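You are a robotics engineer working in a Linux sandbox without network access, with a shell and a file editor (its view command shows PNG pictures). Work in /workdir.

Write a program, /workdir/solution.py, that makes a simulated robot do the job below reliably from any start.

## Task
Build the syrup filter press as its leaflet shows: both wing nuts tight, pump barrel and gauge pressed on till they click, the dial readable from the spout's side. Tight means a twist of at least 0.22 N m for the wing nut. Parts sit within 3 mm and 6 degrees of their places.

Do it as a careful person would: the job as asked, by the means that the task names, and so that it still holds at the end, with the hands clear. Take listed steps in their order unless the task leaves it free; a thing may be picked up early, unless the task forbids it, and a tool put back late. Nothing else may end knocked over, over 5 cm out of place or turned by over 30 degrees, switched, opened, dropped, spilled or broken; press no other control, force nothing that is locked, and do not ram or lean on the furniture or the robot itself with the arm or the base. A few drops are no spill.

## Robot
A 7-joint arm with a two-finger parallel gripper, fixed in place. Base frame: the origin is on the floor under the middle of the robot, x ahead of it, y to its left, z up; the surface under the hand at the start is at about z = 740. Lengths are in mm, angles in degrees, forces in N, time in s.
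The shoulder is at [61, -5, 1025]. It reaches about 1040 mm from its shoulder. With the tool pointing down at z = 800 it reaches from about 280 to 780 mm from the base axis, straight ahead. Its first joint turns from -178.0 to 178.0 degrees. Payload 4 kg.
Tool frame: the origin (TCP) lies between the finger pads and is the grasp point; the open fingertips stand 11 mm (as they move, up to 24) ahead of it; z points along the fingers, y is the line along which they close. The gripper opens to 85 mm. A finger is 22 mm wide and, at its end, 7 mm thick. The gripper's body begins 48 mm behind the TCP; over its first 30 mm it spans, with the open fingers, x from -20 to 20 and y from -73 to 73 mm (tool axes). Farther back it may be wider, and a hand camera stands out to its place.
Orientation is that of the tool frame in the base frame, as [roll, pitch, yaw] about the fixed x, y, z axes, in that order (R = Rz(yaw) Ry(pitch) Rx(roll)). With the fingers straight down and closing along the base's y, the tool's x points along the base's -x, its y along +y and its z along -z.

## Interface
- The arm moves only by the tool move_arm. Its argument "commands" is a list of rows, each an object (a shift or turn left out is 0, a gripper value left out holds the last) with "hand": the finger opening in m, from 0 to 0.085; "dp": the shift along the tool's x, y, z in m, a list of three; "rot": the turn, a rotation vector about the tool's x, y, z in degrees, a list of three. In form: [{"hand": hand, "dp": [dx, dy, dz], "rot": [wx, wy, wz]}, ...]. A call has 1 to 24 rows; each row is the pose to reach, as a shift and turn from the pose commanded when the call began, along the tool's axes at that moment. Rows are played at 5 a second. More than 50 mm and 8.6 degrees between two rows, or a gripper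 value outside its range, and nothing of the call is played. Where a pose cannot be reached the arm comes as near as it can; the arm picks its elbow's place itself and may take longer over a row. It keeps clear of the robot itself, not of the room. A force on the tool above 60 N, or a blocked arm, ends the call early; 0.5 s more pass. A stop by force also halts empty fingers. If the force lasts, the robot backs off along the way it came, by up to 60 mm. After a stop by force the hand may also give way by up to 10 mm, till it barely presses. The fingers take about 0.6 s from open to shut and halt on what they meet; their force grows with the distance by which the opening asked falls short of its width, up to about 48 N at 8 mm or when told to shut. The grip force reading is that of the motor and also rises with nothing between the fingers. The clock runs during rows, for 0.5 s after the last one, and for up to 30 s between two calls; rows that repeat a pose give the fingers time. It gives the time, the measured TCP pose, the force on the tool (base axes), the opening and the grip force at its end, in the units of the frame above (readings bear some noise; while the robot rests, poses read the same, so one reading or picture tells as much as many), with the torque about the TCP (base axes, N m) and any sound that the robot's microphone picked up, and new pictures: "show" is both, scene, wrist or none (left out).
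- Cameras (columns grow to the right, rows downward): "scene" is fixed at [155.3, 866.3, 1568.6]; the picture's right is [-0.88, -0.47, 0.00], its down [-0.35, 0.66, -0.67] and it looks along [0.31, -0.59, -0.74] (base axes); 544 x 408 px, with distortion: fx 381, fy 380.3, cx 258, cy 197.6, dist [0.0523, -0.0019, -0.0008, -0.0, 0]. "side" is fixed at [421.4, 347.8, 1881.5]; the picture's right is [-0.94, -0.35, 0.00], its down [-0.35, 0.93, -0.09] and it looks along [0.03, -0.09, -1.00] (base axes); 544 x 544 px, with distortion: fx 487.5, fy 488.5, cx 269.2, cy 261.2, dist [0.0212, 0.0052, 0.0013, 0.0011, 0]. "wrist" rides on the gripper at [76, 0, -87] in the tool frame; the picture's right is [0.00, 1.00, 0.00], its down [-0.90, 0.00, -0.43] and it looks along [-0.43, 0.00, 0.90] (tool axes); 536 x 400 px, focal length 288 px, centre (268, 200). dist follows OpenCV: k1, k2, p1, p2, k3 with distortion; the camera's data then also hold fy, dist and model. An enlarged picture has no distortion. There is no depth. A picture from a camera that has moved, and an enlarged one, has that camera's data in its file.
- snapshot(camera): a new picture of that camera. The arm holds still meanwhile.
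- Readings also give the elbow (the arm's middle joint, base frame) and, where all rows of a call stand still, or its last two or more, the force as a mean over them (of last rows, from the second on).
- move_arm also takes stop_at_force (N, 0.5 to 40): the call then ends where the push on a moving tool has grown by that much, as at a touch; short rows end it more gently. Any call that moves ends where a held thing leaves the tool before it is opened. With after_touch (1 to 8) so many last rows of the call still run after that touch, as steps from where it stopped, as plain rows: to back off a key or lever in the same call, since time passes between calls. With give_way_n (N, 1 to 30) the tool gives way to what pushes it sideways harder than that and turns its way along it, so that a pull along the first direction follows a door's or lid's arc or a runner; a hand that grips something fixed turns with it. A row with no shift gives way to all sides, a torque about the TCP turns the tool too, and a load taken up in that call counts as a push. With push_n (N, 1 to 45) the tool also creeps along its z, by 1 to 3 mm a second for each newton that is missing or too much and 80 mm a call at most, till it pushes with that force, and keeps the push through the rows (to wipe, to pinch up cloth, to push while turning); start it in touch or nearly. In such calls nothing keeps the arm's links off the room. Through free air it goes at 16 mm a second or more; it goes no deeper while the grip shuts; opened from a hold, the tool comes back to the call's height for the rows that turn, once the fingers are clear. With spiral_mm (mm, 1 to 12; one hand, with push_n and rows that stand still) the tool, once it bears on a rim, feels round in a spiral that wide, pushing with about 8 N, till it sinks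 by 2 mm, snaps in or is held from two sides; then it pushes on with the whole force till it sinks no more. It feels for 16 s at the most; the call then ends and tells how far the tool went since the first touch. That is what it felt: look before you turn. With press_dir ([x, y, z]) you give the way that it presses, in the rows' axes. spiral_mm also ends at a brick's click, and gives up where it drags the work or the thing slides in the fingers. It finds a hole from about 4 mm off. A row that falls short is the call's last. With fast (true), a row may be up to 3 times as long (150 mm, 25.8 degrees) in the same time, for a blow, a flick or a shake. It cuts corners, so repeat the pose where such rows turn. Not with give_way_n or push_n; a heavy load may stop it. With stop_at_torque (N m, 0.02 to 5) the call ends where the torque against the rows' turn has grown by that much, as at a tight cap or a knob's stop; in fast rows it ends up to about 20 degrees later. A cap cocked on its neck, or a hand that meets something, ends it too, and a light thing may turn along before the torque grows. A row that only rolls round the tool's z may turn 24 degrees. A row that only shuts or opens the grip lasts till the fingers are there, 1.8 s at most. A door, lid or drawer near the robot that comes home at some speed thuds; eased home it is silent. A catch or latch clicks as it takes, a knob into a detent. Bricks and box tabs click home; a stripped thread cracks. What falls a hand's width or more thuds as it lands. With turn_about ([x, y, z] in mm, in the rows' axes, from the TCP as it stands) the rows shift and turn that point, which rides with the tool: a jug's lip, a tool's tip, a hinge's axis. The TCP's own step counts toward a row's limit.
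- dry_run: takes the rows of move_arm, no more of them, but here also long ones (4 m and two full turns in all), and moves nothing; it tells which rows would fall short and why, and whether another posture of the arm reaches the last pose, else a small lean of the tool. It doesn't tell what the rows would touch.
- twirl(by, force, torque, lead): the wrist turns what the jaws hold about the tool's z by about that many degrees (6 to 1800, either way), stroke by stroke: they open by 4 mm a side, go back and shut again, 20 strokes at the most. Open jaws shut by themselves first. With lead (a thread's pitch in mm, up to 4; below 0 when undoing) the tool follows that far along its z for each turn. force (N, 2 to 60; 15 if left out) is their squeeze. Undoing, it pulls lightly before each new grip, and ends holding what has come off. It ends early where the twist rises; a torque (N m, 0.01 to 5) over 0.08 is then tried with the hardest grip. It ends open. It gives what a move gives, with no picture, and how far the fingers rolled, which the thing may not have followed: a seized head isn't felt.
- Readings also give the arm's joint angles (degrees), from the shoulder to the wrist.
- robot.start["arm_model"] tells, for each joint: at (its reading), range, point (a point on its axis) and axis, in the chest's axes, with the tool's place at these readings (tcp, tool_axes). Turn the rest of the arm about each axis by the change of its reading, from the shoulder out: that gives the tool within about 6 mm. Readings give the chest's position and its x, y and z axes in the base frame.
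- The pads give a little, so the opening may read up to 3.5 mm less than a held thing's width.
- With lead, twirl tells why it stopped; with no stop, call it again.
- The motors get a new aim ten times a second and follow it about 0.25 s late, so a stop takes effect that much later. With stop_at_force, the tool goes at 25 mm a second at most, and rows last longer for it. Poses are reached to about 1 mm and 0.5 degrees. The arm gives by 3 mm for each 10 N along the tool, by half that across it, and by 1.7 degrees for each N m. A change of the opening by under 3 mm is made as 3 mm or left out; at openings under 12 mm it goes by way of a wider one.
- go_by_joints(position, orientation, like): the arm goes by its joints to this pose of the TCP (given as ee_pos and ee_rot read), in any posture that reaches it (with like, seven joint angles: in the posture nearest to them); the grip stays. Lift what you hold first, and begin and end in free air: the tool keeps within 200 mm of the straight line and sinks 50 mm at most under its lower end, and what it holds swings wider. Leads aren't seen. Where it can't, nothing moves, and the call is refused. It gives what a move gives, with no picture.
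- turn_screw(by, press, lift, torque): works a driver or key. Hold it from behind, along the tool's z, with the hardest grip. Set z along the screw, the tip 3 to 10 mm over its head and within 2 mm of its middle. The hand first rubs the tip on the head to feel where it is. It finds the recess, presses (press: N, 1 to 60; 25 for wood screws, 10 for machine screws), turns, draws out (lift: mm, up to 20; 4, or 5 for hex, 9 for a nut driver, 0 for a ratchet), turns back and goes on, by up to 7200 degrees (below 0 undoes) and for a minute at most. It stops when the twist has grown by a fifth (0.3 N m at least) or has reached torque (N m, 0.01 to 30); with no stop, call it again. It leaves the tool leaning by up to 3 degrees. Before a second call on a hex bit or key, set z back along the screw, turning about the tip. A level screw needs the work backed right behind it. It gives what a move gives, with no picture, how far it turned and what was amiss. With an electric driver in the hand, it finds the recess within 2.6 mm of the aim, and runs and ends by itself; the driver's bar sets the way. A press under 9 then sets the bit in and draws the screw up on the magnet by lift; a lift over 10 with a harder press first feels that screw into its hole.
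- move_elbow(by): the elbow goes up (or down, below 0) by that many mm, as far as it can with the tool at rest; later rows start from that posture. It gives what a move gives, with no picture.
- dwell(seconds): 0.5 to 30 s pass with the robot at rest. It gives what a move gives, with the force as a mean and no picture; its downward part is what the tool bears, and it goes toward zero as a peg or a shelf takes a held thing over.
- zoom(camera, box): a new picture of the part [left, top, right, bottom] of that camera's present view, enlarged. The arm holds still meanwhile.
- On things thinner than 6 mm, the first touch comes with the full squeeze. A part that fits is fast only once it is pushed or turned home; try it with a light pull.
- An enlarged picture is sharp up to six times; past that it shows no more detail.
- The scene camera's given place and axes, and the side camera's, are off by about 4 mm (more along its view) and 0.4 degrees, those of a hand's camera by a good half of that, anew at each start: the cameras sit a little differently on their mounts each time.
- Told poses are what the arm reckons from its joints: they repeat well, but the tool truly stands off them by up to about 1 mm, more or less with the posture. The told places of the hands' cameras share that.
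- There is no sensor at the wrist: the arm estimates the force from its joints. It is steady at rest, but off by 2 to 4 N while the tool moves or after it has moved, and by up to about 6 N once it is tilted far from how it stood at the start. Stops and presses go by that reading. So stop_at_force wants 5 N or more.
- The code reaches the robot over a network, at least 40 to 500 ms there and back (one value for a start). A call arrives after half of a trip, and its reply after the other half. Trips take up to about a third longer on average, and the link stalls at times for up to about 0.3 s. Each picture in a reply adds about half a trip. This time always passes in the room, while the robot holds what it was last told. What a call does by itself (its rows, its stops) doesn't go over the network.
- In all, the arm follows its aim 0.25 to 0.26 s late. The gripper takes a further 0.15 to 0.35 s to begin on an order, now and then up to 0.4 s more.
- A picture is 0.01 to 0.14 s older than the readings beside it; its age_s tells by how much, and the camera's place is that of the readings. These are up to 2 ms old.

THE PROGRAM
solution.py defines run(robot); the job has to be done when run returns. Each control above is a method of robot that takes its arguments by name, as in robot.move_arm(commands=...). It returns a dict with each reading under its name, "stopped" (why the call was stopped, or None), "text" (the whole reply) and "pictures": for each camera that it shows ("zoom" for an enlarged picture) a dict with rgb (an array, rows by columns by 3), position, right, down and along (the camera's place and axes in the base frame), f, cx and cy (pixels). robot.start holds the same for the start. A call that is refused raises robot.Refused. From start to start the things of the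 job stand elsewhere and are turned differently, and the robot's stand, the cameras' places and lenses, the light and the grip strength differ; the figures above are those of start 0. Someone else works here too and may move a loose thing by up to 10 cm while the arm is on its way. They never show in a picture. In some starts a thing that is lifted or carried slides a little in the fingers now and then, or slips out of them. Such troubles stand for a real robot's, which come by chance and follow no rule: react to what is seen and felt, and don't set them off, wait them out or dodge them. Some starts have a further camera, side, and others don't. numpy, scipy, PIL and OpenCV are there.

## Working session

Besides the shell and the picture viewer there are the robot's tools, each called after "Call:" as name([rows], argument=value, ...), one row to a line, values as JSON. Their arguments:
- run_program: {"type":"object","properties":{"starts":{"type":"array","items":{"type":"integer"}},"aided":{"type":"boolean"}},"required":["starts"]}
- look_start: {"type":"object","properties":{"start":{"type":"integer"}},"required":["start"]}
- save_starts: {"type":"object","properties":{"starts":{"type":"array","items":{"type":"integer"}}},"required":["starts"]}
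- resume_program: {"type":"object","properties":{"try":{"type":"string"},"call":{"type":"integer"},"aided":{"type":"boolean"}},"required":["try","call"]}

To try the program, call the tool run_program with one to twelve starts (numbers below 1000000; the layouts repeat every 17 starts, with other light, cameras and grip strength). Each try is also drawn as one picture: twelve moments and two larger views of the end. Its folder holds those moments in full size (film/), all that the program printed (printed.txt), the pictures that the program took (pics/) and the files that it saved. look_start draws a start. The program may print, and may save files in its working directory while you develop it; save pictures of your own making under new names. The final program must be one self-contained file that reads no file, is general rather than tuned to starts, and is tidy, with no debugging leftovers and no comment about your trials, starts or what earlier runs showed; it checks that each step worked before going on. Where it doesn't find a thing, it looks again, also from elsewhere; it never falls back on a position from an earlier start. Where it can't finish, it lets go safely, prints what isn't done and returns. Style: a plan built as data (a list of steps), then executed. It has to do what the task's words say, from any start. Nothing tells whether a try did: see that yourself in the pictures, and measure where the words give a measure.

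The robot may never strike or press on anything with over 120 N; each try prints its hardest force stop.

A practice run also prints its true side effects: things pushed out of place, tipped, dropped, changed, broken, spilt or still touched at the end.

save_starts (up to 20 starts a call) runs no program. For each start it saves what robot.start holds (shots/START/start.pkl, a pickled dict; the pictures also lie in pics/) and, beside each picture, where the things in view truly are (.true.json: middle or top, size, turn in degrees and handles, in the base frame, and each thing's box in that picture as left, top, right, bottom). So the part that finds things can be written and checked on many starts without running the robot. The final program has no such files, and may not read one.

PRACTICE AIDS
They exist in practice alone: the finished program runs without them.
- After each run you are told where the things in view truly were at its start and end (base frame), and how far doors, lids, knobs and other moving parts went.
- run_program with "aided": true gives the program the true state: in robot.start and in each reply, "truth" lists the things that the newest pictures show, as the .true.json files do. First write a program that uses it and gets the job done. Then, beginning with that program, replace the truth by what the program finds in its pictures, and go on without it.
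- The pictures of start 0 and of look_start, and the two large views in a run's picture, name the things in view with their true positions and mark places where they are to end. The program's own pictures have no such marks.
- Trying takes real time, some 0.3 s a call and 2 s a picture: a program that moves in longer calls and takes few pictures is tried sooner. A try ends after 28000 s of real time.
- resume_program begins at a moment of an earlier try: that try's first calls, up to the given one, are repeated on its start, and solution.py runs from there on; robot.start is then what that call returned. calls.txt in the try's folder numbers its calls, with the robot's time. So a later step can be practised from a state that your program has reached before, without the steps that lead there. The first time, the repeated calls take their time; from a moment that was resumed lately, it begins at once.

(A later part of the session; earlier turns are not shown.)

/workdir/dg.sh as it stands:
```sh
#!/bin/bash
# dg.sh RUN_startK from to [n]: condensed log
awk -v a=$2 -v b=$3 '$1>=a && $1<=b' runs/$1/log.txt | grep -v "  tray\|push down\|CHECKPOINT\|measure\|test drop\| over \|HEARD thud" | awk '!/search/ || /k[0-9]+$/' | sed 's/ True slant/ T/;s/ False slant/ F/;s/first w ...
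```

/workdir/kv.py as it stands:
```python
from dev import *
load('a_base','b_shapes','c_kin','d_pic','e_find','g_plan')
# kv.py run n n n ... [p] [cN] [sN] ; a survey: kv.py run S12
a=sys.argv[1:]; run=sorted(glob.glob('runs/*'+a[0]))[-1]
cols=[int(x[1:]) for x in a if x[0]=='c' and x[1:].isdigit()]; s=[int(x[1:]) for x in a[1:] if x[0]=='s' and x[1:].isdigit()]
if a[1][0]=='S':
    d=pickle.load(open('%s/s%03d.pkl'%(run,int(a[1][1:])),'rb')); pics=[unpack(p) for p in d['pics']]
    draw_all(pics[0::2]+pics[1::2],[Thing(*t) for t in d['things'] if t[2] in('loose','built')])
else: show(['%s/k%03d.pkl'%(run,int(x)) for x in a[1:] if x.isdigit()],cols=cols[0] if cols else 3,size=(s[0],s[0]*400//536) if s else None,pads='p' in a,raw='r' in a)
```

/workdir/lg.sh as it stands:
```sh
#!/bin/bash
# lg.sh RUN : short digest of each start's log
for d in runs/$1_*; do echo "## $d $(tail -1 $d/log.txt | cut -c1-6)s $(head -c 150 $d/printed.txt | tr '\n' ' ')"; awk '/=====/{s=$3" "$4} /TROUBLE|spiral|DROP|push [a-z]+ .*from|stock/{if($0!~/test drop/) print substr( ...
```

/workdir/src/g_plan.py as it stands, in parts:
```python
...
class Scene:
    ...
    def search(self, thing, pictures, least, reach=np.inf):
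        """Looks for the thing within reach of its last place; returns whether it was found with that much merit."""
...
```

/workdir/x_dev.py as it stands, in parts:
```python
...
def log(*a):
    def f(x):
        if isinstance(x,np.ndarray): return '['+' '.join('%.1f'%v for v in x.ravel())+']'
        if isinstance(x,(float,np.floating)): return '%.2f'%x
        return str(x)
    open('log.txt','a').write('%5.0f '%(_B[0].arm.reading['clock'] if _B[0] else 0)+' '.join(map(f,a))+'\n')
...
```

Call:
run_program(starts=[80,81,82,83,84,85,86,87,88,89,90,91])

```text
start 80: the program ran to its end; ended at 1501 s after 758 calls; force stops 0; side effects: none; picture: runs/025_start80/film.png
truly, at the start (base frame, mm): filter press stand middle [516.0, 220.0, 809.0], turned 162.0 degrees; filter pad middle [428.0, 647.0, 760.0], turned 0.0 degrees; open frame middle [391.0, 66.0, 764.0], turned -2.0 degrees; filter pad middle [428.0, 559.0, 760.0], turned 0.0 degrees; waffle plate middle [385.0, -110.0, 764.0], turned -2.0 degrees; filter pad middle [428.0, 471.0, 760.0], turned 0.0 degrees; open frame middle [383.0, -198.0, 764.0], turned -2.0 degrees; filter pad middle [428.0, 383.0, 760.0], turned 0.0 degrees; head plate middle [388.0, -22.0, 771.0], turned -2.0 degrees; pump plunger middle [629.0, -56.0, 792.0], turned 83.0 degrees; wing nut middle [647.0, 510.0, 749.0], turned -57.0 degrees; wing nut middle [564.0, 372.0, 755.0], turned -67.0 degrees; pump barrel middle [638.0, -109.0, 756.0], turned -22.0 degrees; pressure gauge middle [520.0, 45.0, 760.0], turned -92.0 degrees; press plate tray middle [429.0, -68.0, 750.0], turned -92.0 degrees; filter press leaflet middle [744.0, 218.0, 873.0], turned -88.0 degrees
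truly, at the end (base frame, mm): filter press stand middle [516.0, 220.0, 809.0], turned 162.0 degrees; filter pad middle [515.0, 219.0, 809.0], turned -18.0 degrees; open frame middle [516.0, 220.0, 801.0], turned -18.0 degrees; filter pad middle [516.0, 220.0, 843.0], turned -17.0 degrees; waffle plate middle [516.0, 220.0, 818.0], turned -18.0 degrees; filter pad middle [516.0, 220.0, 826.0], turned -17.0 degrees; open frame middle [516.0, 220.0, 835.0], turned -18.0 degrees; filter pad middle [516.0, 220.0, 792.0], turned -18.0 degrees; head plate middle [515.0, 220.0, 859.0], turned 163.0 degrees; pump plunger middle [536.0, 214.0, 931.0], turned 135.0 degrees; wing nut middle [453.0, 240.0, 873.0], turned -12.0 degrees; wing nut middle [578.0, 200.0, 873.0], turned -156.0 degrees; pump barrel middle [535.0, 214.0, 902.0], turned 25.0 degrees; pressure gauge middle [494.0, 227.0, 876.0], turned 161.0 degrees; filter press leaflet middle [744.0, 218.0, 873.0], turned -88.0 degrees; filter pad tray middle [470.0, 515.0, 749.0], turned -90.0 degrees
The filter press is built.

start 81: the program ran to its end; ended at 4144 s after 1762 calls; force stops 0; side effects: fp barrel on the floor; picture: runs/025_start81/film.png
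truly, at the start (base frame, mm): filter press stand middle [532.0, 168.0, 809.0], turned -16.0 degrees; filter pad middle [478.0, 597.0, 760.0], turned 0.0 degrees; open frame middle [420.0, 23.0, 764.0], turned 3.0 degrees; filter pad middle [478.0, 509.0, 760.0], turned 0.0 degrees; waffle plate middle [394.0, -148.0, 762.0], turned -175.0 degrees; filter pad middle [478.0, 421.0, 760.0], turned 0.0 degrees; open frame middle [438.0, -285.0, 760.0], turned -12.0 degrees; filter pad middle [478.0, 333.0, 760.0], turned 0.0 degrees; head plate middle [425.0, -65.0, 771.0], turned 3.0 degrees; pump plunger middle [696.0, -75.0, 792.0], turned -142.0 degrees; wing nut middle [697.0, 492.0, 749.0], turned -167.0 degrees; wing nut middle [608.0, 355.0, 757.0], turned -90.0 degrees; pump barrel middle [555.0, -130.0, 762.0], turned 126.0 degrees; pressure gauge middle [551.0, 13.0, 760.0], turned -87.0 degrees; filter pad tray middle [520.0, 465.0, 749.0], turned -90.0 degrees
truly, at the end (base frame, mm): filter press stand middle [532.0, 168.0, 809.0], turned -16.0 degrees; filter pad middle [532.0, 168.0, 792.0], turned -16.0 degrees; open frame middle [532.0, 168.0, 835.0], turned -16.0 degrees; filter pad middle [533.0, 169.0, 826.0], turned -16.0 degrees; waffle plate middle [533.0, 169.0, 818.0], turned 164.0 degrees; filter pad middle [532.0, 167.0, 843.0], turned -16.0 degrees; open frame middle [532.0, 168.0, 801.0], turned -16.0 degrees; filter pad middle [532.0, 168.0, 809.0], turned -16.0 degrees; head plate middle [533.0, 168.0, 859.0], turned -16.0 degrees; pump plunger middle [696.0, -75.0, 792.0], turned -142.0 degrees; wing nut middle [469.0, 186.0, 873.0], turned -25.0 degrees; wing nut middle [595.0, 150.0, 873.0], turned -137.0 degrees; pump barrel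 middle [313.0, 231.0, 17.0], turned 102.0 degrees; pressure gauge middle [555.0, 162.0, 876.0], turned -17.0 degrees; press plate tray middle [469.0, -107.0, 750.0], turned -87.0 degrees
Stopped, as the barrel was not found. Not done: pump barrel, plunger.

start 82: the program ran to its end; ended at 1909 s after 845 calls; force stops 1, the hardest at 60 N; side effects: none; picture: runs/025_start82/film.png
truly, at the start (base frame, mm): filter press stand middle [510.0, 178.0, 809.0], turned 79.0 degrees; filter pad middle [478.0, 597.0, 760.0], turned 0.0 degrees; open frame middle [478.0, 27.0, 764.0], turned 0.0 degrees; filter pad middle [478.0, 509.0, 760.0], turned 0.0 degrees; waffle plate middle [479.0, -180.0, 764.0], turned -178.0 degrees; filter pad middle [478.0, 421.0, 760.0], turned 0.0 degrees; open frame middle [608.0, -245.0, 761.0], turned 93.0 degrees; filter pad middle [478.0, 333.0, 760.0], turned 0.0 degrees; head plate middle [478.0, -61.0, 771.0], turned 0.0 degrees; pump plunger middle [688.0, -60.0, 792.0], turned -41.0 degrees; wing nut middle [619.0, 489.0, 755.0], turned 139.0 degrees; wing nut middle [608.0, 355.0, 757.0], turned -90.0 degrees; pump barrel middle [618.0, -113.0, 762.0], turned -1.0 degrees; pressure gauge middle [594.0, -15.0, 760.0], turned 36.0 degrees; press plate tray middle [520.0, -105.0, 750.0], turned -90.0 degrees
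truly, at the end (base frame, mm): filter press stand middle [510.0, 178.0, 809.0], turned 79.0 degrees; filter pad middle [510.0, 177.0, 809.0], turned -102.0 degrees; open frame middle [511.0, 178.0, 835.0], turned 79.0 degrees; filter pad middle [510.0, 177.0, 792.0], turned -102.0 degrees; waffle plate middle [510.0, 179.0, 818.0], turned -101.0 degrees; filter pad middle [511.0, 178.0, 843.0], turned -101.0 degrees; open frame middle [510.0, 177.0, 801.0], turned 78.0 degrees; filter pad middle [511.0, 177.0, 826.0], turned -101.0 degrees; head plate middle [510.0, 179.0, 859.0], turned 79.0 degrees; pump plunger middle [506.0, 158.0, 931.0], turned -21.0 degrees; wing nut middle [497.0, 113.0, 873.0], turned 152.0 degrees; wing nut middle [523.0, 243.0, 873.0], turned -150.0 degrees; pump barrel middle [506.0, 158.0, 902.0], turned 81.0 degrees; pressure gauge middle [515.0, 202.0, 876.0], turned 79.0 degrees; filter press leaflet middle [788.0, 214.0, 873.0], turned -89.0 degrees; press plate tray middle [520.0, -105.0, 750.0], turned -90.0 degrees
The filter press is built.

start 83: the program ran to its end; ended at 1762 s after 896 calls; force stops 0; side effects: none; picture: runs/025_start83/film.png
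truly, at the start (base frame, mm): filter press stand middle [384.0, 422.0, 809.0], turned -40.0 degrees; filter pad middle [22.0, 654.0, 760.0], turned 45.0 degrees; open frame middle [425.0, 251.0, 764.0], turned 45.0 degrees; filter pad middle [84.0, 592.0, 760.0], turned 45.0 degrees; waffle plate middle [549.0, 127.0, 764.0], turned 45.0 degrees; filter pad middle [146.0, 530.0, 760.0], turned 45.0 degrees; open frame middle [586.0, 0.0, 760.0], turned -157.0 degrees; filter pad middle [209.0, 467.0, 760.0], turned 45.0 degrees; head plate middle [487.0, 189.0, 771.0], turned 45.0 degrees; pump plunger middle [635.0, 258.0, 798.0], turned -34.0 degrees; wing nut middle [266.0, 719.0, 749.0], turned 145.0 degrees; wing nut middle [285.0, 575.0, 757.0], turned -45.0 degrees; pump barrel middle [561.0, 278.0, 762.0], turned 4.0 degrees; pressure gauge middle [514.0, 359.0, 760.0], turned 131.0 degrees; filter pad tray middle [145.0, 590.0, 749.0], turned -45.0 degrees
truly, at the end (base frame, mm): filter press stand middle [384.0, 422.0, 809.0], turned -40.0 degrees; filter pad middle [385.0, 422.0, 792.0], turned -40.0 degrees; open frame middle [385.0, 422.0, 835.0], turned 140.0 degrees; filter pad middle [383.0, 421.0, 843.0], turned -40.0 degrees; waffle plate middle [385.0, 422.0, 818.0], turned 140.0 degrees; filter pad middle [385.0, 422.0, 826.0], turned -40.0 degrees; open frame middle [385.0, 423.0, 801.0], turned -40.0 degrees; filter pad middle [385.0, 423.0, 809.0], turned -40.0 degrees; head plate middle [385.0, 422.0, 859.0], turned -40.0 degrees; pump plunger middle [368.0, 435.0, 931.0], turned 20.0 degrees; wing nut middle [334.0, 464.0, 873.0], turned -1.0 degrees; wing nut middle [435.0, 379.0, 873.0], turned -76.0 degrees; pump barrel middle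 [368.0, 435.0, 902.0], turned 160.0 degrees; pressure gauge middle [402.0, 407.0, 876.0], turned -40.0 degrees; filter press leaflet middle [568.0, 577.0, 873.0], turned -49.0 degrees; filter pad tray middle [145.0, 591.0, 749.0], turned -45.0 degrees
The filter press is built.

start 84: the program ran to its end; ended at 1739 s after 948 calls; force stops 0; side effects: none; picture: runs/025_start84/film.png
truly, at the start (base frame, mm): filter press stand middle [457.0, 74.0, 809.0], turned 178.0 degrees; filter pad middle [428.0, 497.0, 760.0], turned 0.0 degrees; open frame middle [404.0, -79.0, 764.0], turned 1.0 degrees; filter pad middle [428.0, 409.0, 760.0], turned 0.0 degrees; waffle plate middle [408.0, -255.0, 764.0], turned 1.0 degrees; filter pad middle [428.0, 321.0, 760.0], turned 0.0 degrees; open frame middle [336.0, -389.0, 757.0], turned 43.0 degrees; filter pad middle [428.0, 233.0, 760.0], turned 0.0 degrees; head plate middle [406.0, -167.0, 771.0], turned 1.0 degrees; pump plunger middle [531.0, -253.0, 798.0], turned -115.0 degrees; wing nut middle [561.0, 447.0, 755.0], turned 125.0 degrees; wing nut middle [560.0, 313.0, 755.0], turned 73.0 degrees; pump barrel middle [647.0, -212.0, 756.0], turned -14.0 degrees; pressure gauge middle [533.0, -69.0, 760.0], turned -141.0 degrees; press plate tray middle [449.0, -210.0, 750.0], turned -89.0 degrees
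truly, at the end (base frame, mm): filter press stand middle [457.0, 74.0, 809.0], turned 178.0 degrees; filter pad middle [457.0, 73.0, 843.0], turned -2.0 degrees; open frame middle [457.0, 73.0, 835.0], turned -1.0 degrees; filter pad middle [458.0, 73.0, 826.0], turned -1.0 degrees; waffle plate middle [458.0, 74.0, 818.0], turned -2.0 degrees; filter pad middle [458.0, 73.0, 809.0], turned 178.0 degrees; open frame middle [457.0, 74.0, 801.0], turned 179.0 degrees; filter pad middle [457.0, 74.0, 792.0], turned -1.0 degrees; head plate middle [458.0, 73.0, 859.0], turned 178.0 degrees; pump plunger middle [479.0, 72.0, 931.0], turned 39.0 degrees; wing nut middle [391.0, 75.0, 873.0], turned -49.0 degrees; wing nut middle [523.0, 71.0, 873.0], turned -39.0 degrees; pump barrel middle [479.0, 73.0, 902.0], turned 21.0 degrees; pressure gauge middle [435.0, 74.0, 876.0], turned 179.0 degrees; filter press leaflet middle [755.0, 82.0, 873.0], turned -90.0 degrees; filter pad tray middle [470.0, 365.0, 749.0], turned -90.0 degrees
The filter press is built.

start 85: the program ran to its end; ended at 1680 s after 855 calls; force stops 0; side effects: none; picture: runs/025_start85/film.png
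truly, at the start (base frame, mm): filter press stand middle [541.0, 213.0, 809.0], turned -4.0 degrees; filter pad middle [428.0, 647.0, 760.0], turned 0.0 degrees; open frame middle [361.0, 69.0, 764.0], turned -8.0 degrees; filter pad middle [428.0, 559.0, 760.0], turned 0.0 degrees; waffle plate middle [393.0, -110.0, 764.0], turned 7.0 degrees; filter pad middle [428.0, 471.0, 760.0], turned 0.0 degrees; open frame middle [566.0, -205.0, 757.0], turned -31.0 degrees; filter pad middle [428.0, 383.0, 760.0], turned 0.0 degrees; head plate middle [383.0, -23.0, 771.0], turned 7.0 degrees; pump plunger middle [616.0, -47.0, 792.0], turned 84.0 degrees; wing nut middle [576.0, 612.0, 755.0], turned -111.0 degrees; wing nut middle [558.0, 405.0, 757.0], turned -90.0 degrees; pump barrel middle [517.0, -88.0, 762.0], turned -88.0 degrees; pressure gauge middle [504.0, 63.0, 760.0], turned -83.0 degrees; press plate tray middle [430.0, -61.0, 750.0], turned -83.0 degrees; filter press leaflet middle [770.0, 207.0, 873.0], turned -94.0 degrees
truly, at the end (base frame, mm): filter press stand middle [541.0, 213.0, 809.0], turned -4.0 degrees; filter pad middle [541.0, 212.0, 843.0], turned -4.0 degrees; open frame middle [541.0, 213.0, 835.0], turned -4.0 degrees; filter pad middle [541.0, 214.0, 826.0], turned -4.0 degrees; waffle plate middle [541.0, 214.0, 818.0], turned -4.0 degrees; filter pad middle [542.0, 213.0, 809.0], turned -4.0 degrees; open frame middle [541.0, 213.0, 801.0], turned -3.0 degrees; filter pad middle [542.0, 213.0, 792.0], turned -4.0 degrees; head plate middle [541.0, 213.0, 859.0], turned -4.0 degrees; pump plunger middle [520.0, 215.0, 931.0], turned 91.0 degrees; wing nut middle [475.0, 217.0, 873.0], turned 100.0 degrees; wing nut middle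 [607.0, 209.0, 873.0], turned -132.0 degrees; pump barrel middle [520.0, 215.0, 902.0], turned 70.0 degrees; pressure gauge middle [564.0, 212.0, 876.0], turned -5.0 degrees; filter press leaflet middle [770.0, 207.0, 873.0], turned -94.0 degrees; filter pad tray middle [470.0, 515.0, 749.0], turned -90.0 degrees
The filter press is built.

start 86: the program ran to its end; ended at 1623 s after 880 calls; force stops 0; side effects: none; picture: runs/025_start86/film.png
truly, at the start (base frame, mm): filter press stand middle [434.0, 187.0, 809.0], turned 158.0 degrees; filter pad middle [378.0, 597.0, 760.0], turned 0.0 degrees; open frame middle [378.0, 27.0, 764.0], turned 0.0 degrees; filter pad middle [378.0, 509.0, 760.0], turned 0.0 degrees; waffle plate middle [378.0, -149.0, 764.0], turned 0.0 degrees; filter pad middle [378.0, 421.0, 760.0], turned 0.0 degrees; open frame middle [432.0, -257.0, 761.0], turned -22.0 degrees; filter pad middle [378.0, 333.0, 760.0], turned 0.0 degrees; head plate middle [378.0, -61.0, 771.0], turned 0.0 degrees; pump plunger middle [566.0, -181.0, 792.0], turned -87.0 degrees; wing nut middle [526.0, 481.0, 755.0], turned -95.0 degrees; wing nut middle [510.0, 328.0, 755.0], turned 122.0 degrees; pump barrel middle [582.0, -92.0, 756.0], turned 13.0 degrees; pressure gauge middle [494.0, -21.0, 760.0], turned -170.0 degrees; press plate tray middle [420.0, -105.0, 750.0], turned -90.0 degrees
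truly, at the end (base frame, mm): filter press stand middle [434.0, 187.0, 809.0], turned 158.0 degrees; filter pad middle [434.0, 187.0, 792.0], turned -22.0 degrees; open frame middle [434.0, 186.0, 835.0], turned -22.0 degrees; filter pad middle [434.0, 187.0, 843.0], turned -22.0 degrees; waffle plate middle [435.0, 186.0, 818.0], turned -22.0 degrees; filter pad middle [434.0, 186.0, 826.0], turned -22.0 degrees; open frame middle [434.0, 186.0, 801.0], turned -22.0 degrees; filter pad middle [433.0, 186.0, 809.0], turned -22.0 degrees; head plate middle [434.0, 187.0, 859.0], turned 158.0 degrees; pump plunger middle [453.0, 180.0, 931.0], turned -87.0 degrees; wing nut middle [495.0, 162.0, 873.0], turned -152.0 degrees; wing nut middle [372.0, 211.0, 873.0], turned 71.0 degrees; pump barrel middle [453.0, 180.0, 902.0], turned -158.0 degrees; pressure gauge middle [412.0, 196.0, 876.0], turned 158.0 degrees; filter press leaflet middle [709.0, 202.0, 873.0], turned -87.0 degrees; press plate tray middle [420.0, -105.0, 750.0], turned -90.0 degrees
The filter press is built.

start 87: the program ran to its end; ended at 1493 s after 785 calls; force stops 0; side effects: none; picture: runs/025_start87/film.png
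truly, at the start (base frame, mm): filter press stand middle [493.0, 177.0, 809.0], turned -92.0 degrees; filter pad middle [428.0, 597.0, 760.0], turned 0.0 degrees; open frame middle [379.0, 19.0, 764.0], turned -1.0 degrees; filter pad middle [428.0, 509.0, 760.0], turned 0.0 degrees; waffle plate middle [376.0, -157.0, 764.0], turned -1.0 degrees; filter pad middle [428.0, 421.0, 760.0], turned 0.0 degrees; open frame middle [481.0, -274.0, 761.0], turned 13.0 degrees; filter pad middle [428.0, 333.0, 760.0], turned 0.0 degrees; head plate middle [377.0, -69.0, 771.0], turned -1.0 degrees; pump plunger middle [635.0, -138.0, 792.0], turned 60.0 degrees; wing nut middle [575.0, 498.0, 755.0], turned -49.0 degrees; wing nut middle [558.0, 355.0, 757.0], turned -90.0 degrees; pump barrel middle [501.0, -154.0, 762.0], turned 95.0 degrees; pressure gauge middle [508.0, -35.0, 760.0], turned -115.0 degrees; filter pad tray middle [470.0, 465.0, 749.0], turned -90.0 degrees
truly, at the end (base frame, mm): filter press stand middle [493.0, 177.0, 809.0], turned -92.0 degrees; filter pad middle [493.0, 178.0, 792.0], turned -92.0 degrees; open frame middle [493.0, 178.0, 835.0], turned 88.0 degrees; filter pad middle [493.0, 177.0, 826.0], turned -92.0 degrees; waffle plate middle [494.0, 178.0, 818.0], turned 88.0 degrees; filter pad middle [493.0, 177.0, 843.0], turned -92.0 degrees; open frame middle [493.0, 177.0, 801.0], turned 88.0 degrees; filter pad middle [493.0, 177.0, 809.0], turned -93.0 degrees; head plate middle [493.0, 177.0, 859.0], turned -92.0 degrees; pump plunger middle [494.0, 197.0, 931.0], turned 126.0 degrees; wing nut middle [490.0, 111.0, 873.0], turned -1.0 degrees; wing nut middle [496.0, 243.0, 873.0], turned -141.0 degrees; pump barrel middle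 [494.0, 198.0, 902.0], turned -115.0 degrees; pressure gauge middle [492.0, 154.0, 876.0], turned -93.0 degrees; filter press leaflet middle [745.0, 225.0, 873.0], turned -87.0 degrees; filter pad tray middle [470.0, 465.0, 749.0], turned -90.0 degrees
The filter press is built.

start 88: the program ran to its end; ended at 1964 s after 973 calls; force stops 0; side effects: none; picture: runs/025_start88/film.png
truly, at the start (base frame, mm): filter press stand middle [365.0, 502.0, 809.0], turned -123.0 degrees; filter pad middle [22.0, 725.0, 760.0], turned 45.0 degrees; open frame middle [425.0, 310.0, 764.0], turned 44.0 degrees; filter pad middle [84.0, 663.0, 760.0], turned 45.0 degrees; waffle plate middle [548.0, 183.0, 764.0], turned 44.0 degrees; filter pad middle [146.0, 600.0, 760.0], turned 45.0 degrees; open frame middle [586.0, 88.0, 763.0], turned -142.0 degrees; filter pad middle [209.0, 538.0, 760.0], turned 45.0 degrees; head plate middle [486.0, 246.0, 771.0], turned 44.0 degrees; pump plunger middle [672.0, 279.0, 799.0], turned 122.0 degrees; wing nut middle [253.0, 794.0, 749.0], turned 29.0 degrees; wing nut middle [285.0, 646.0, 757.0], turned -45.0 degrees; pump barrel middle [714.0, 337.0, 756.0], turned -51.0 degrees; pressure gauge middle [559.0, 374.0, 760.0], turned -73.0 degrees; press plate tray middle [547.0, 244.0, 750.0], turned -46.0 degrees
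truly, at the end (base frame, mm): filter press stand middle [361.0, 502.0, 809.0], turned -126.0 degrees; filter pad middle [361.0, 503.0, 843.0], turned 55.0 degrees; open frame middle [361.0, 502.0, 835.0], turned 53.0 degrees; filter pad middle [362.0, 502.0, 826.0], turned 54.0 degrees; waffle plate middle [361.0, 503.0, 818.0], turned 54.0 degrees; filter pad middle [362.0, 503.0, 809.0], turned 54.0 degrees; open frame middle [362.0, 503.0, 801.0], turned -125.0 degrees; filter pad middle [361.0, 503.0, 792.0], turned 54.0 degrees; head plate middle [362.0, 503.0, 859.0], turned -126.0 degrees; pump plunger middle [373.0, 520.0, 931.0], turned -170.0 degrees; wing nut middle [400.0, 556.0, 873.0], turned -59.0 degrees; wing nut middle [322.0, 449.0, 873.0], turned -47.0 degrees; pump barrel middle [374.0, 520.0, 902.0], turned -134.0 degrees; pressure gauge middle [348.0, 485.0, 876.0], turned -126.0 degrees; filter press leaflet middle [563.0, 653.0, 873.0], turned -50.0 degrees; press plate tray middle [547.0, 244.0, 750.0], turned -46.0 degrees
The filter press is built.

start 89: the program ran to its end; ended at 1594 s after 760 calls; force stops 0; side effects: none; picture: runs/025_start89/film.png
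truly, at the start (base frame, mm): filter press stand middle [383.0, 489.0, 809.0], turned -113.0 degrees; filter pad middle [22.0, 725.0, 760.0], turned 45.0 degrees; open frame middle [415.0, 312.0, 764.0], turned 47.0 degrees; filter pad middle [84.0, 663.0, 760.0], turned 45.0 degrees; waffle plate middle [545.0, 193.0, 764.0], turned 47.0 degrees; filter pad middle [146.0, 600.0, 760.0], turned 45.0 degrees; open frame middle [660.0, 191.0, 762.0], turned -136.0 degrees; filter pad middle [208.0, 538.0, 760.0], turned 45.0 degrees; head plate middle [480.0, 253.0, 771.0], turned 47.0 degrees; pump plunger middle [641.0, 408.0, 792.0], turned -105.0 degrees; wing nut middle [234.0, 808.0, 749.0], turned 57.0 degrees; wing nut middle [285.0, 646.0, 757.0], turned -45.0 degrees; pump barrel middle [710.0, 343.0, 756.0], turned -157.0 degrees; pressure gauge middle [516.0, 397.0, 760.0], turned -43.0 degrees; filter pad tray middle [145.0, 661.0, 749.0], turned -45.0 degrees
truly, at the end (base frame, mm): filter press stand middle [383.0, 489.0, 809.0], turned -113.0 degrees; filter pad middle [385.0, 490.0, 809.0], turned 67.0 degrees; open frame middle [383.0, 490.0, 835.0], turned 68.0 degrees; filter pad middle [383.0, 489.0, 843.0], turned 67.0 degrees; waffle plate middle [384.0, 490.0, 818.0], turned 67.0 degrees; filter pad middle [383.0, 489.0, 826.0], turned 68.0 degrees; open frame middle [384.0, 490.0, 801.0], turned -113.0 degrees; filter pad middle [383.0, 489.0, 792.0], turned 67.0 degrees; head plate middle [383.0, 490.0, 859.0], turned -112.0 degrees; pump plunger middle [391.0, 510.0, 931.0], turned -65.0 degrees; wing nut middle [409.0, 550.0, 873.0], turned 21.0 degrees; wing nut middle [358.0, 428.0, 873.0], turned -122.0 degrees; pump barrel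 middle [391.0, 509.0, 902.0], turned -130.0 degrees; pressure gauge middle [375.0, 469.0, 876.0], turned -112.0 degrees; filter press leaflet middle [521.0, 690.0, 873.0], turned -46.0 degrees; press plate tray middle [541.0, 254.0, 750.0], turned -43.0 degrees
The filter press is built.

start 90: the program ran to its end; ended at 1474 s after 775 calls; force stops 0; side effects: none; picture: runs/025_start90/film.png
truly, at the start (base frame, mm): filter press stand middle [369.0, 394.0, 809.0], turned -136.0 degrees; filter pad middle [33.0, 664.0, 760.0], turned 40.0 degrees; open frame middle [418.0, 265.0, 764.0], turned 41.0 degrees; filter pad middle [90.0, 597.0, 760.0], turned 40.0 degrees; waffle plate middle [533.0, 132.0, 764.0], turned 41.0 degrees; filter pad middle [147.0, 529.0, 760.0], turned 40.0 degrees; open frame middle [576.0, -2.0, 758.0], turned -125.0 degrees; filter pad middle [204.0, 462.0, 760.0], turned 40.0 degrees; head plate middle [476.0, 199.0, 771.0], turned 41.0 degrees; pump plunger middle [682.0, 303.0, 792.0], turned -53.0 degrees; wing nut middle [227.0, 670.0, 755.0], turned 31.0 degrees; wing nut middle [289.0, 563.0, 757.0], turned -50.0 degrees; pump barrel middle [591.0, 275.0, 762.0], turned -141.0 degrees; pressure gauge middle [631.0, 122.0, 760.0], turned -179.0 degrees; press plate tray middle [536.0, 193.0, 750.0], turned -49.0 degrees
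truly, at the end (base frame, mm): filter press stand middle [369.0, 394.0, 809.0], turned -137.0 degrees; filter pad middle [368.0, 393.0, 843.0], turned 44.0 degrees; open frame middle [369.0, 394.0, 835.0], turned 44.0 degrees; filter pad middle [369.0, 394.0, 792.0], turned 43.0 degrees; waffle plate middle [369.0, 395.0, 818.0], turned 43.0 degrees; filter pad middle [369.0, 394.0, 826.0], turned 43.0 degrees; open frame middle [369.0, 394.0, 801.0], turned -136.0 degrees; filter pad middle [369.0, 394.0, 809.0], turned 43.0 degrees; head plate middle [369.0, 394.0, 859.0], turned -136.0 degrees; pump plunger middle [383.0, 409.0, 931.0], turned -7.0 degrees; wing nut middle [417.0, 439.0, 873.0], turned 46.0 degrees; wing nut middle [321.0, 348.0, 873.0], turned -68.0 degrees; pump barrel middle [384.0, 409.0, 902.0], turned -122.0 degrees; pressure gauge middle [352.0, 378.0, 876.0], turned -137.0 degrees; filter press leaflet middle [524.0, 621.0, 873.0], turned -53.0 degrees; filter pad tray middle [151.0, 590.0, 749.0], turned -50.0 degrees
The filter press is built.

start 91: the program ran to its end; ended at 1463 s after 751 calls; force stops 0; side effects: none; picture: runs/025_start91/film.png
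truly, at the start (base frame, mm): filter press stand middle [481.0, 81.0, 809.0], turned -83.0 degrees; filter pad middle [428.0, 497.0, 760.0], turned 0.0 degrees; open frame middle [430.0, -85.0, 764.0], turned 0.0 degrees; filter pad middle [428.0, 409.0, 760.0], turned 0.0 degrees; waffle plate middle [430.0, -261.0, 764.0], turned 0.0 degrees; filter pad middle [428.0, 321.0, 760.0], turned 0.0 degrees; open frame middle [528.0, -378.0, 760.0], turned -1.0 degrees; filter pad middle [428.0, 233.0, 760.0], turned 0.0 degrees; head plate middle [430.0, -173.0, 771.0], turned 0.0 degrees; pump plunger middle [647.0, -143.0, 792.0], turned -167.0 degrees; wing nut middle [565.0, 399.0, 755.0], turned 106.0 degrees; wing nut middle [558.0, 230.0, 755.0], turned 32.0 degrees; pump barrel middle [580.0, -263.0, 786.0], turned 163.0 degrees; pressure gauge middle [560.0, -78.0, 760.0], turned -142.0 degrees; filter pad tray middle [470.0, 365.0, 749.0], turned -90.0 degrees; filter press leaflet middle [755.0, 116.0, 873.0], turned -83.0 degrees
truly, at the end (base frame, mm): filter press stand middle [481.0, 81.0, 809.0], turned -83.0 degrees; filter pad middle [481.0, 81.0, 843.0], turned -83.0 degrees; open frame middle [482.0, 81.0, 835.0], turned 97.0 degrees; filter pad middle [482.0, 81.0, 826.0], turned -84.0 degrees; waffle plate middle [482.0, 81.0, 818.0], turned 97.0 degrees; filter pad middle [482.0, 81.0, 809.0], turned -84.0 degrees; open frame middle [482.0, 81.0, 801.0], turned 97.0 degrees; filter pad middle [482.0, 81.0, 792.0], turned -83.0 degrees; head plate middle [481.0, 81.0, 859.0], turned -83.0 degrees; pump plunger middle [479.0, 102.0, 931.0], turned -162.0 degrees; wing nut middle [489.0, 16.0, 873.0], turned -22.0 degrees; wing nut middle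 [474.0, 147.0, 873.0], turned 7.0 degrees; pump barrel middle [479.0, 102.0, 902.0], turned -119.0 degrees; pressure gauge middle [484.0, 58.0, 876.0], turned -83.0 degrees; filter press leaflet middle [755.0, 116.0, 873.0], turned -83.0 degrees; filter pad tray middle [472.0, 366.0, 749.0], turned -90.0 degrees
The filter press is built.
```

```bash
cd /workdir; ./lg.sh 025 8 | cut -c1-130; t=$(grep "===== pump" runs/025_start81/log.txt | awk '{print $1}'); ./dg.sh 025_start81 $t $((t+330)) 50
```

```text
## runs/025_start80  1499 s The filter press is built. 
   32 stock s1 [] @
## runs/025_start81  4142 s Stopped, as the barrel was not found. Not done: pump barrel, plunger. 
   29 stock s1 ['nut', 'nut'] @
   82 stock s2 ['nut', 'nut'] @
  119 stock s3 ['nut'] @
  228 TROUBLE the arm was stopped: stopped in row 5: the held thing left the tool; the commanded pose is now t @first frame
  990 stock s101 [] @second wing
 1084 stock s108 ['nut'] @second wing
 1806 TROUBLE the arm was stopped on its way: the held thing left the tool; the commanded pose is now the meas @pump barrel
 1910 stock s185 ['barrel'] @pump barrel
## runs/025_start82  1907 s The filter press is built. 
   39 stock s1 [] @
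  315 TROUBLE the arm was stopped: stopped in row 3: the held thing left the tool; the commanded pose is now t @waffle plate
  660 spiral it sank and bears again, or is h [-0.0 -0.5 3.5] [2.6 1.0 0.1] @head plate
  738 spiral  [-0.9 1.0 4.1] [4.0 -5.8 8.4] @first wing
  996 push nut [-0.8 0.7 0.0] 30 from [635.3 466.5 782.2] slant 15.00 @second wing
 1072 TROUBLE the arm was stopped: stopped in row 5: the held thing left the tool; the commanded pose is now t @second wing
 1235 spiral it sank and bears again, or is h [-0.5 -2.4 4.9] [2.7 2.0 2.2] @second wing
 1666 TROUBLE the barrel is not where it was @pump barrel
## runs/025_start83  1760 s The filter press is built. 
   26 stock s1 ['nut'] @
   80 stock s2 ['nut'] @
  119 stock s3 ['nut'] @
 1619 TROUBLE the barrel is not where it was @pump barrel
## runs/025_start84  1738 s The filter press is built. 
   27 stock s1 [] @
  198 TROUBLE the pad slipped out of the fingers @second pad
  215 push pad [1.0 -0.1 0.0] 90 from [358.3 168.3 772.5] slant 0.00 @second pad
  251 push pad [1.0 -0.1 0.0] 105 from [380.0 164.7 765.0] slant 0.00 @second pad
 1527 TROUBLE the arm was stopped on its way: the held thing left the tool; the commanded pose is now the meas @plunger 
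 1612 TROUBLE the arm was stopped: stopped in row 5: the held thing left the tool; the commanded pose is now t @plunger 
 1683 TROUBLE the arm was stopped: stopped in row 5: the held thing left the tool; the commanded pose is now t @plunger 
## runs/025_start85  1679 s The filter press is built. 
   30 stock s1 ['nut', 'nut'] @
   86 stock s2 ['nut'] @
  119 stock s3 ['nut'] @
  223 TROUBLE the arm was stopped: stopped in row 3: the held thing left the tool; the commanded pose is now t @first frame
  263 TROUBLE the arm was stopped: stopped in row 3: the held thing left the tool; the commanded pose is now t @first frame
  705 spiral it sank and bears again, or is h [-0.7 -0.1 6.2] [-1.5 -0.1 0.1] @first wing
 1089 spiral it sank and bears again, or is h [-1.5 -0.3 5.7] [-0.4 -0.8 -0.2] @second wing
## runs/025_start86  1622 s The filter press is built. 
   30 stock s1 [] @
## runs/025_start87  1492 s The filter press is built. 
   26 stock s1 [] @
  907 spiral it sank and bears again, or is h [-0.9 0.1 5.5] [1.5 0.2 1.3] @second wing
 1306 TROUBLE the barrel is not where it was @pump barrel
## runs/025_start88  1962 s The filter press is built. 
   33 stock s1 [] @
  242 TROUBLE the arm was stopped: stopped in row 5: the held thing left the tool; the commanded pose is now t @waffle plate
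  876 TROUBLE the arm was stopped on its way: the held thing left the tool; the commanded pose is now the meas @second wing
  899 push nut [-0.7 0.7 0.0] 60 from [91.7 573.5 783.0] slant 0.00 @second wing
  933 push nut [0.8 -0.6 0.0] 60 from [12.6 652.1 783.0] slant 0.00 @second wing
  972 push nut [-0.8 0.5 0.0] 20 from [99.0 580.9 783.0] slant 0.00 @second wing
 1007 push nut [-0.6 0.8 0.0] 30 from [77.6 582.9 783.0] slant 0.00 @second wing
 1032 push nut [-0.8 0.6 0.0] 60 from [64.5 611.3 783.0] slant 0.00 @second wing
## runs/025_start89  1593 s The filter press is built. 
   30 stock s1 [] @
## runs/025_start90  1473 s The filter press is built. 
   28 stock s1 ['nut'] @
   84 stock s2 [] @
  548 spiral it sank and bears again, or is h [-1.1 -1.6 5.3] [4.0 0.5 -1.1] @first wing
## runs/025_start91  1461 s The filter press is built. 
   27 stock s1 [] @
 1718 ===== pump barrel
 1726 search barrel 0.51 [522.8 -152.2 762.5] 89.33 k168 k169
 1740 grip barrel 33 T 31.87 [3.8 15.2 54.5]
 1748 at grip None [0.1 -0.8 -0.3] [-1.0 -0.5 0.0] room 2.83
 1749 gripped 32.60 46.60 [0.6 -0.2 -0.2]
 1751 held barrel 0.56 [0.1 -0.1 0.2] [-0.2 -0.1 -0.3] k172
 1766 held barrel 0.72 [0.0 0.1 -0.0] [-0.0 -0.0 -0.1] k173
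 1771 down TOUCH [0.4 0.1 0.1] [-4.4 -1.3 0.2] slant 58.90
 1783 search barrel 0.54 [538.8 -106.9 746.1] 0.06 k174 k175
 1790 grip barrel 33 T 0.06 [0.0 -0.0 69.3]
 1798 at grip None [-0.3 0.7 -0.1] [-0.9 -1.0 2.0] room 45.49
 1800 gripped 32.90 39.10 [-2.3 -0.5 2.8]
 1801 held barrel 0.66 [-0.6 0.4 0.7] [0.2 0.3 0.0] k178
 1823 search barrel 0.08 [315.3 39.0 745.0] 1.53 k179 k180
 1843 search barrel 0.04 [307.1 100.3 760.3] 43.94 k181 k182
 1871 search barrel 0.03 [297.1 10.1 751.7] 4.39 k183 k184
 1910 stock s185 ['barrel']
 1949 search barrel 0.09 [188.4 360.1 743.6] 11.01 k186 k187
 1968 search barrel 0.04 [151.1 301.2 814.6] 136.22 k188 k189
 1997 search barrel 0.04 [137.9 312.6 789.1] 109.19 k190 k191
 2042 stock s192 ['barrel']
```

```bash
cd /workdir; awk '$1>=1798 && $1<=1824' runs/025_start81/log.txt | cut -c1-170; awk '{print}' runs/025_start81/calls.txt | awk '$2>1799 && $2<1812 || $3>1799 && $3<1812' | cut -c1-260 | head; head -3 runs/025_start81/calls.txt | cut -c1-200; for s in 82 83 87; do t=$(grep "barrel is not where" runs/025_start$s/log.txt | awk '{print $1}'); echo "## $s"; awk -v t=$t '$1>=t-45 && $1<=t+25' runs/025_start$s/log.txt | grep -v "tray\|sits\|CHECK" | cut -c1-110; done
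```

```text
 1798 at grip None [-0.3 0.7 -0.1] [-0.9 -1.0 2.0] room 45.49
 1800 gripped 32.90 39.10 [-2.3 -0.5 2.8]
 1801 held barrel 0.66 [-0.6 0.4 0.7] [0.2 0.3 0.0] k178
 1806    HEARD thud
 1806    STOP go_by_joints the held thing left the tool; the commanded pose is now the measured one
 1806 TROUBLE the arm was stopped on its way: the held thing left the tool; the commanded pose is now the measured one
 1808    HEARD thud
 1811 CHECKPOINT t2 call 898 cpu 441
 1813 search barrel 0.29 [318.7 42.5 748.2] 1.12
 1813 search barrel 0.29 [318.7 42.5 748.2] 1.12
 1823 search barrel 0.08 [315.3 39.0 745.0] 1.53 k179 k180
891 1799.5 s move_arm
892 1801.1 s move_arm
893 1801.3 s zoom
894 1803.4 s move_arm
895 1805.5 s go_by_joints
896 1807.6 s dwell
897 1808.9 s move_arm
898 1810.9 s move_arm
1 1.3 s move_arm
2 2.6 s move_arm
3 2.7 s zoom
## 82
 1624 touch None [-0.1 0.3 -0.9] [0.9 2.6 6.2]
 1626 push 10 [0.0 0.4 -1.0] [-0.4 1.8 9.9] 13.50
 1628 push 15 [0.0 0.5 -1.1] [-1.8 1.2 15.0] 14.10
 1629 push 20 [0.1 0.5 -1.2] [-3.1 0.6 20.1] 14.10
 1631    HEARD snap
 1631 push 25 [-0.2 0.3 -2.1] [-4.9 -0.8 25.4] 14.40
 1635 up [-0.4 -0.1 12.9] [1.9 -0.4 -0.6] 13.50
 1640 measure stand 0.78 [0.3 0.9 -0.5] [0.1 -0.0 -0.1] k143
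 1640 measure gauge 0.82 [0.2 -0.1 -0.5] [0.2 -0.0 0.0] k144
 1640 ===== pump barrel
 1649 search barrel 0.47 [619.0 -73.4 761.0] 89.40 k145 k146
 1649 grip barrel 33 True slant 22.86 [-3.5 16.8 66.4]
 1663 measure barrel 0.40 [0.2 -0.0 -1.9] [-0.1 0.3 -0.1] k147
 1663 grip barrel 33 True slant 22.86 [-3.6 16.8 66.5]
 1666 measure barrel 0.01 [-1.7 0.9 -0.1] [0.0 0.0 -0.1] k148
 1666 TROUBLE the barrel is not where it was
 1682 search barrel 0.38 [588.7 -20.7 766.8] 99.49
 1682 search barrel 0.38 [588.7 -20.7 766.8] 99.49
 1689 search barrel 0.34 [584.6 -22.6 761.4] 89.94 k149 k150
## 83
 1575 held barrel 0.56 [0.1 -0.0 0.3] [0.0 0.2 0.0] k155
 1580 over [-0.9 -1.0 2.9] [-0.4 0.4 -0.1] [-0.4 0.5 -1.9]
 1582 slide TOUCH [0.7 0.9 4.3] [1.8 -0.2 -4.2]
 1589 search barrel 0.59 [367.5 435.8 867.5] 1.94 k156 k157
 1604 touch TOUCH [-0.1 -0.6 1.6] [-0.8 -1.1 1.5]
 1606 push 10 [0.4 0.2 1.5] [-1.7 -2.1 9.7] 23.60
 1608 push 15 [-0.0 0.2 0.8] [-2.5 -2.6 14.8] 24.00
 1609 push 20 [-1.4 -1.3 -7.0] [-3.8 -5.6 9.6] 26.40
 1612 push 25 [-0.0 0.8 -18.1] [-2.8 -4.1 20.5] 29.60
 1613    STOP move_arm stopped in row 5: the held thing left the tool; the commanded pose is now the measured 
 1615 up [0.1 0.3 20.2] [-0.3 0.8 0.2] 29.20
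 1619 measure stand 0.63 [0.2 -0.1 -0.1] [0.0 0.0 0.1] k158
 1619 measure barrel 0.10 [0.6 0.2 1.1] [0.1 -0.4 0.0] k159
 1619 TROUBLE the barrel is not where it was
 1626 search barrel 0.42 [363.8 433.6 862.2] 12.24
 1631 search barrel 0.63 [367.7 435.6 868.2] 10.54 k160 k161
 1631 grip barrel 33 True slant 10.54 [-0.0 0.0 69.3]
 1637 measure barrel 0.68 [0.1 -0.0 0.2] [-0.2 -0.3 -1.8] k162
 1637 grip barrel 33 True slant 10.50 [0.1 0.0 69.3]
 1642 measure barrel 0.62 [-0.0 0.2 -0.0] [-0.0 0.1 0.1] k163
## 87
 1270 touch TOUCH [0.4 -0.3 -0.2] [2.6 -0.5 0.9]
 1271 push 10 [0.4 -0.3 -0.4] [0.5 -1.2 9.5] 13.50
 1273 push 15 [0.5 -0.3 -0.4] [-0.7 -1.7 14.9] 13.50
 1274 push 20 [0.5 -0.3 -0.5] [-2.0 -2.3 20.4] 14.10
 1276 push 25 [0.6 -0.3 -0.6] [-3.1 -2.7 24.3] 14.10
 1277 push 30 [0.7 -0.3 -0.7] [-4.5 -3.2 29.4] 14.40
 1279    HEARD snap
 1279 push 35 [0.6 -0.5 -1.8] [-5.9 -4.0 34.3] 14.40
 1282 up [-0.2 0.2 10.9] [0.7 0.6 -0.2] 13.50
 1286 measure stand 0.69 [-0.2 -0.1 -0.6] [-0.0 0.1 0.1] k130
 1286 measure gauge 0.79 [-0.3 -0.1 -1.2] [-0.3 0.1 -0.5] k131
 1286 ===== pump barrel
 1293 search barrel 0.48 [461.7 -156.6 761.7] 89.27 k132 k133
 1293 grip barrel 78.60 False slant 0.00 [0.3 17.6 39.5]
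 1304 measure barrel 0.56 [-0.0 0.4 -0.8] [-0.3 0.3 -0.2] k134
 1304 grip barrel 78.60 False slant 0.00 [0.2 17.6 39.4]
 1306 measure barrel 0.00 [0.5 -1.5 -0.1] [0.0 -0.1 0.9] k135
 1306 TROUBLE the barrel is not where it was
 1315 search barrel 0.54 [459.6 -56.6 760.9] 96.81
 1319 search barrel 0.43 [459.9 -59.0 761.5] 90.18 k136 k137
 1327 search barrel 0.42 [460.2 -59.3 761.9] 89.84 k138 k139
 1327 grip barrel 33 True slant 35.00 [0.2 9.3 66.5]
```

```bash
cd /workdir; cat > t_slip.py <<'EOF'
import glob,re,sys,numpy as np,pickle
rows=[];car=[]
for f in sorted(sum([glob.glob('runs/%s_*/log.txt'%r) for r in sys.argv[1:]],[])):
    t0=None; L=open(f).read().split('\n'); st=f.split('start')[1].split('/')[0]
    for i,l in enumerate(L):
        if not l: continue
        try: t=float(l.split()[0])
        except: continue
        m=re.search(r' grip (\w+) ([\d.]+)',l)
        if m: kind=m[1]; w=m[2]
        if ' gripped ' in l: t0=t; last='lift'
        if t0 and re.search(r' (held|measure|over) ',l): last=' '.join(l.split()[1:3]) if 'over' not in l else 'over'
        if t0 and 'TROUBLE' in l:
            if 'left the' in l or 'slipped' in l: rows.append((kind,st,w,t-t0,last,'swing' if 'on its way' in l else 'line'))
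            t0=None
        if t0 and (' down ' in l or ' slide ' in l): car.append((kind,st,t-t0)); t0=None
for r in sorted(rows): print('%s %s w%s %.0fs after: %s %s'%r)
print(len(car),np.percentile([c[2] for c in car],[10,50,90]))
EOF
python3 t_slip.py 021 022 023 025 | column -c 200; python3 kv.py 025_start81 179 180 r; cp v/m.png v/m1.png
```

```text
bash: column: command not found
Exception ignored on flushing sys.stdout:
BrokenPipeError: [Errno 32] Broken pipe
```

View /workdir/runs/025_start81/film.png

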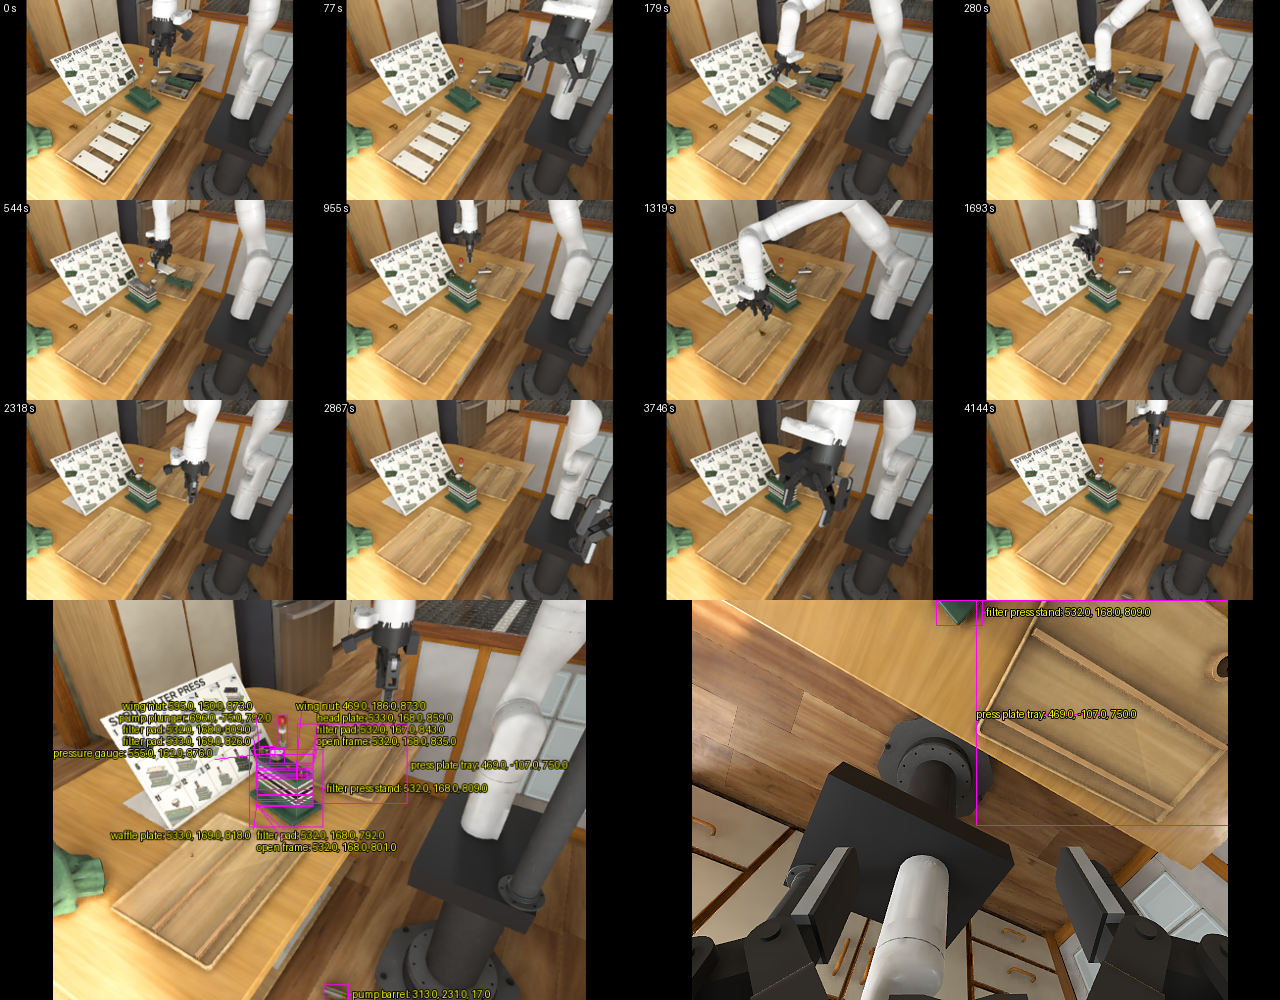

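```bash
cd /workdir; python3 t_slip.py 021 022 023 025 | paste - - | expand -t 60
```

```text
barrel 58 w33 2s after: TROUBLE the line                    barrel 60 w33 1s after: TROUBLE the line
barrel 60 w33 26s after: TROUBLE the line                   barrel 66 w33 14s after: TROUBLE the line
barrel 70 w78.60 8s after: TROUBLE the line                 barrel 81 w33 6s after: TROUBLE the swing
barrel 88 w33 1s after: TROUBLE the line                    frame 47 w58.00 4s after: TROUBLE the line
frame 48 w58.00 3s after: TROUBLE the line                  frame 81 w58.00 1s after: TROUBLE the line
frame 85 w58.00 4s after: TROUBLE the line                  frame 85 w58.00 4s after: TROUBLE the line
gauge 48 w36 10s after: held gauge line                     head 73 w58.00 2s after: TROUBLE the line
nut 47 w38 1s after: TROUBLE the line                       nut 48 w38 1s after: TROUBLE the line
nut 48 w38 15s after: STOP move_arm line                    nut 48 w38 15s after: held nut line
nut 50 w23 10s after: held nut line                         nut 50 w38 22s after: STOP move_arm line
nut 51 w11 6s after: TROUBLE the line                       nut 57 w23 2s after: TROUBLE the line
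nut 57 w23 6s after: TROUBLE the line                       nut 57 w38 23s after: STOP move_arm line
nut 58 w38 24s after: STOP move_arm line                    nut 59 w38 13s after: TROUBLE the swing
nut 61 w38 22s after: STOP move_arm line                    nut 82 w23 1s after: TROUBLE the line
nut 88 w38 8s after: TROUBLE the swing                      pad 45 w58.00 2s after: TROUBLE the line
pad 48 w58.00 20s after: over line                          pad 50 w58.00 17s after: held pad line
pad 51 w58.00 4s after: TROUBLE the line                    pad 57 w58.00 15s after: TROUBLE the line
pad 73 w58.00 4s after: TROUBLE the line                    pad 74 w58.00 14s after: TROUBLE the line
pad 79 w58.00 26s after: STOP move_arm line                 pad 84 w58.00 12s after: STOP move_arm line
plunger 70 w30 2s after: TROUBLE the line                   plunger 70 w30 5s after: TROUBLE the swing
plunger 84 w24 1s after: TROUBLE the line                   plunger 84 w30 1s after: TROUBLE the line
plunger 84 w30 5s after: TROUBLE the swing                  waffle 46 w58.00 14s after: held waffle line
waffle 82 w58.00 4s after: TROUBLE the line                 waffle 88 w58.00 2s after: TROUBLE the line
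687 [12. 20. 27.]                                           
```

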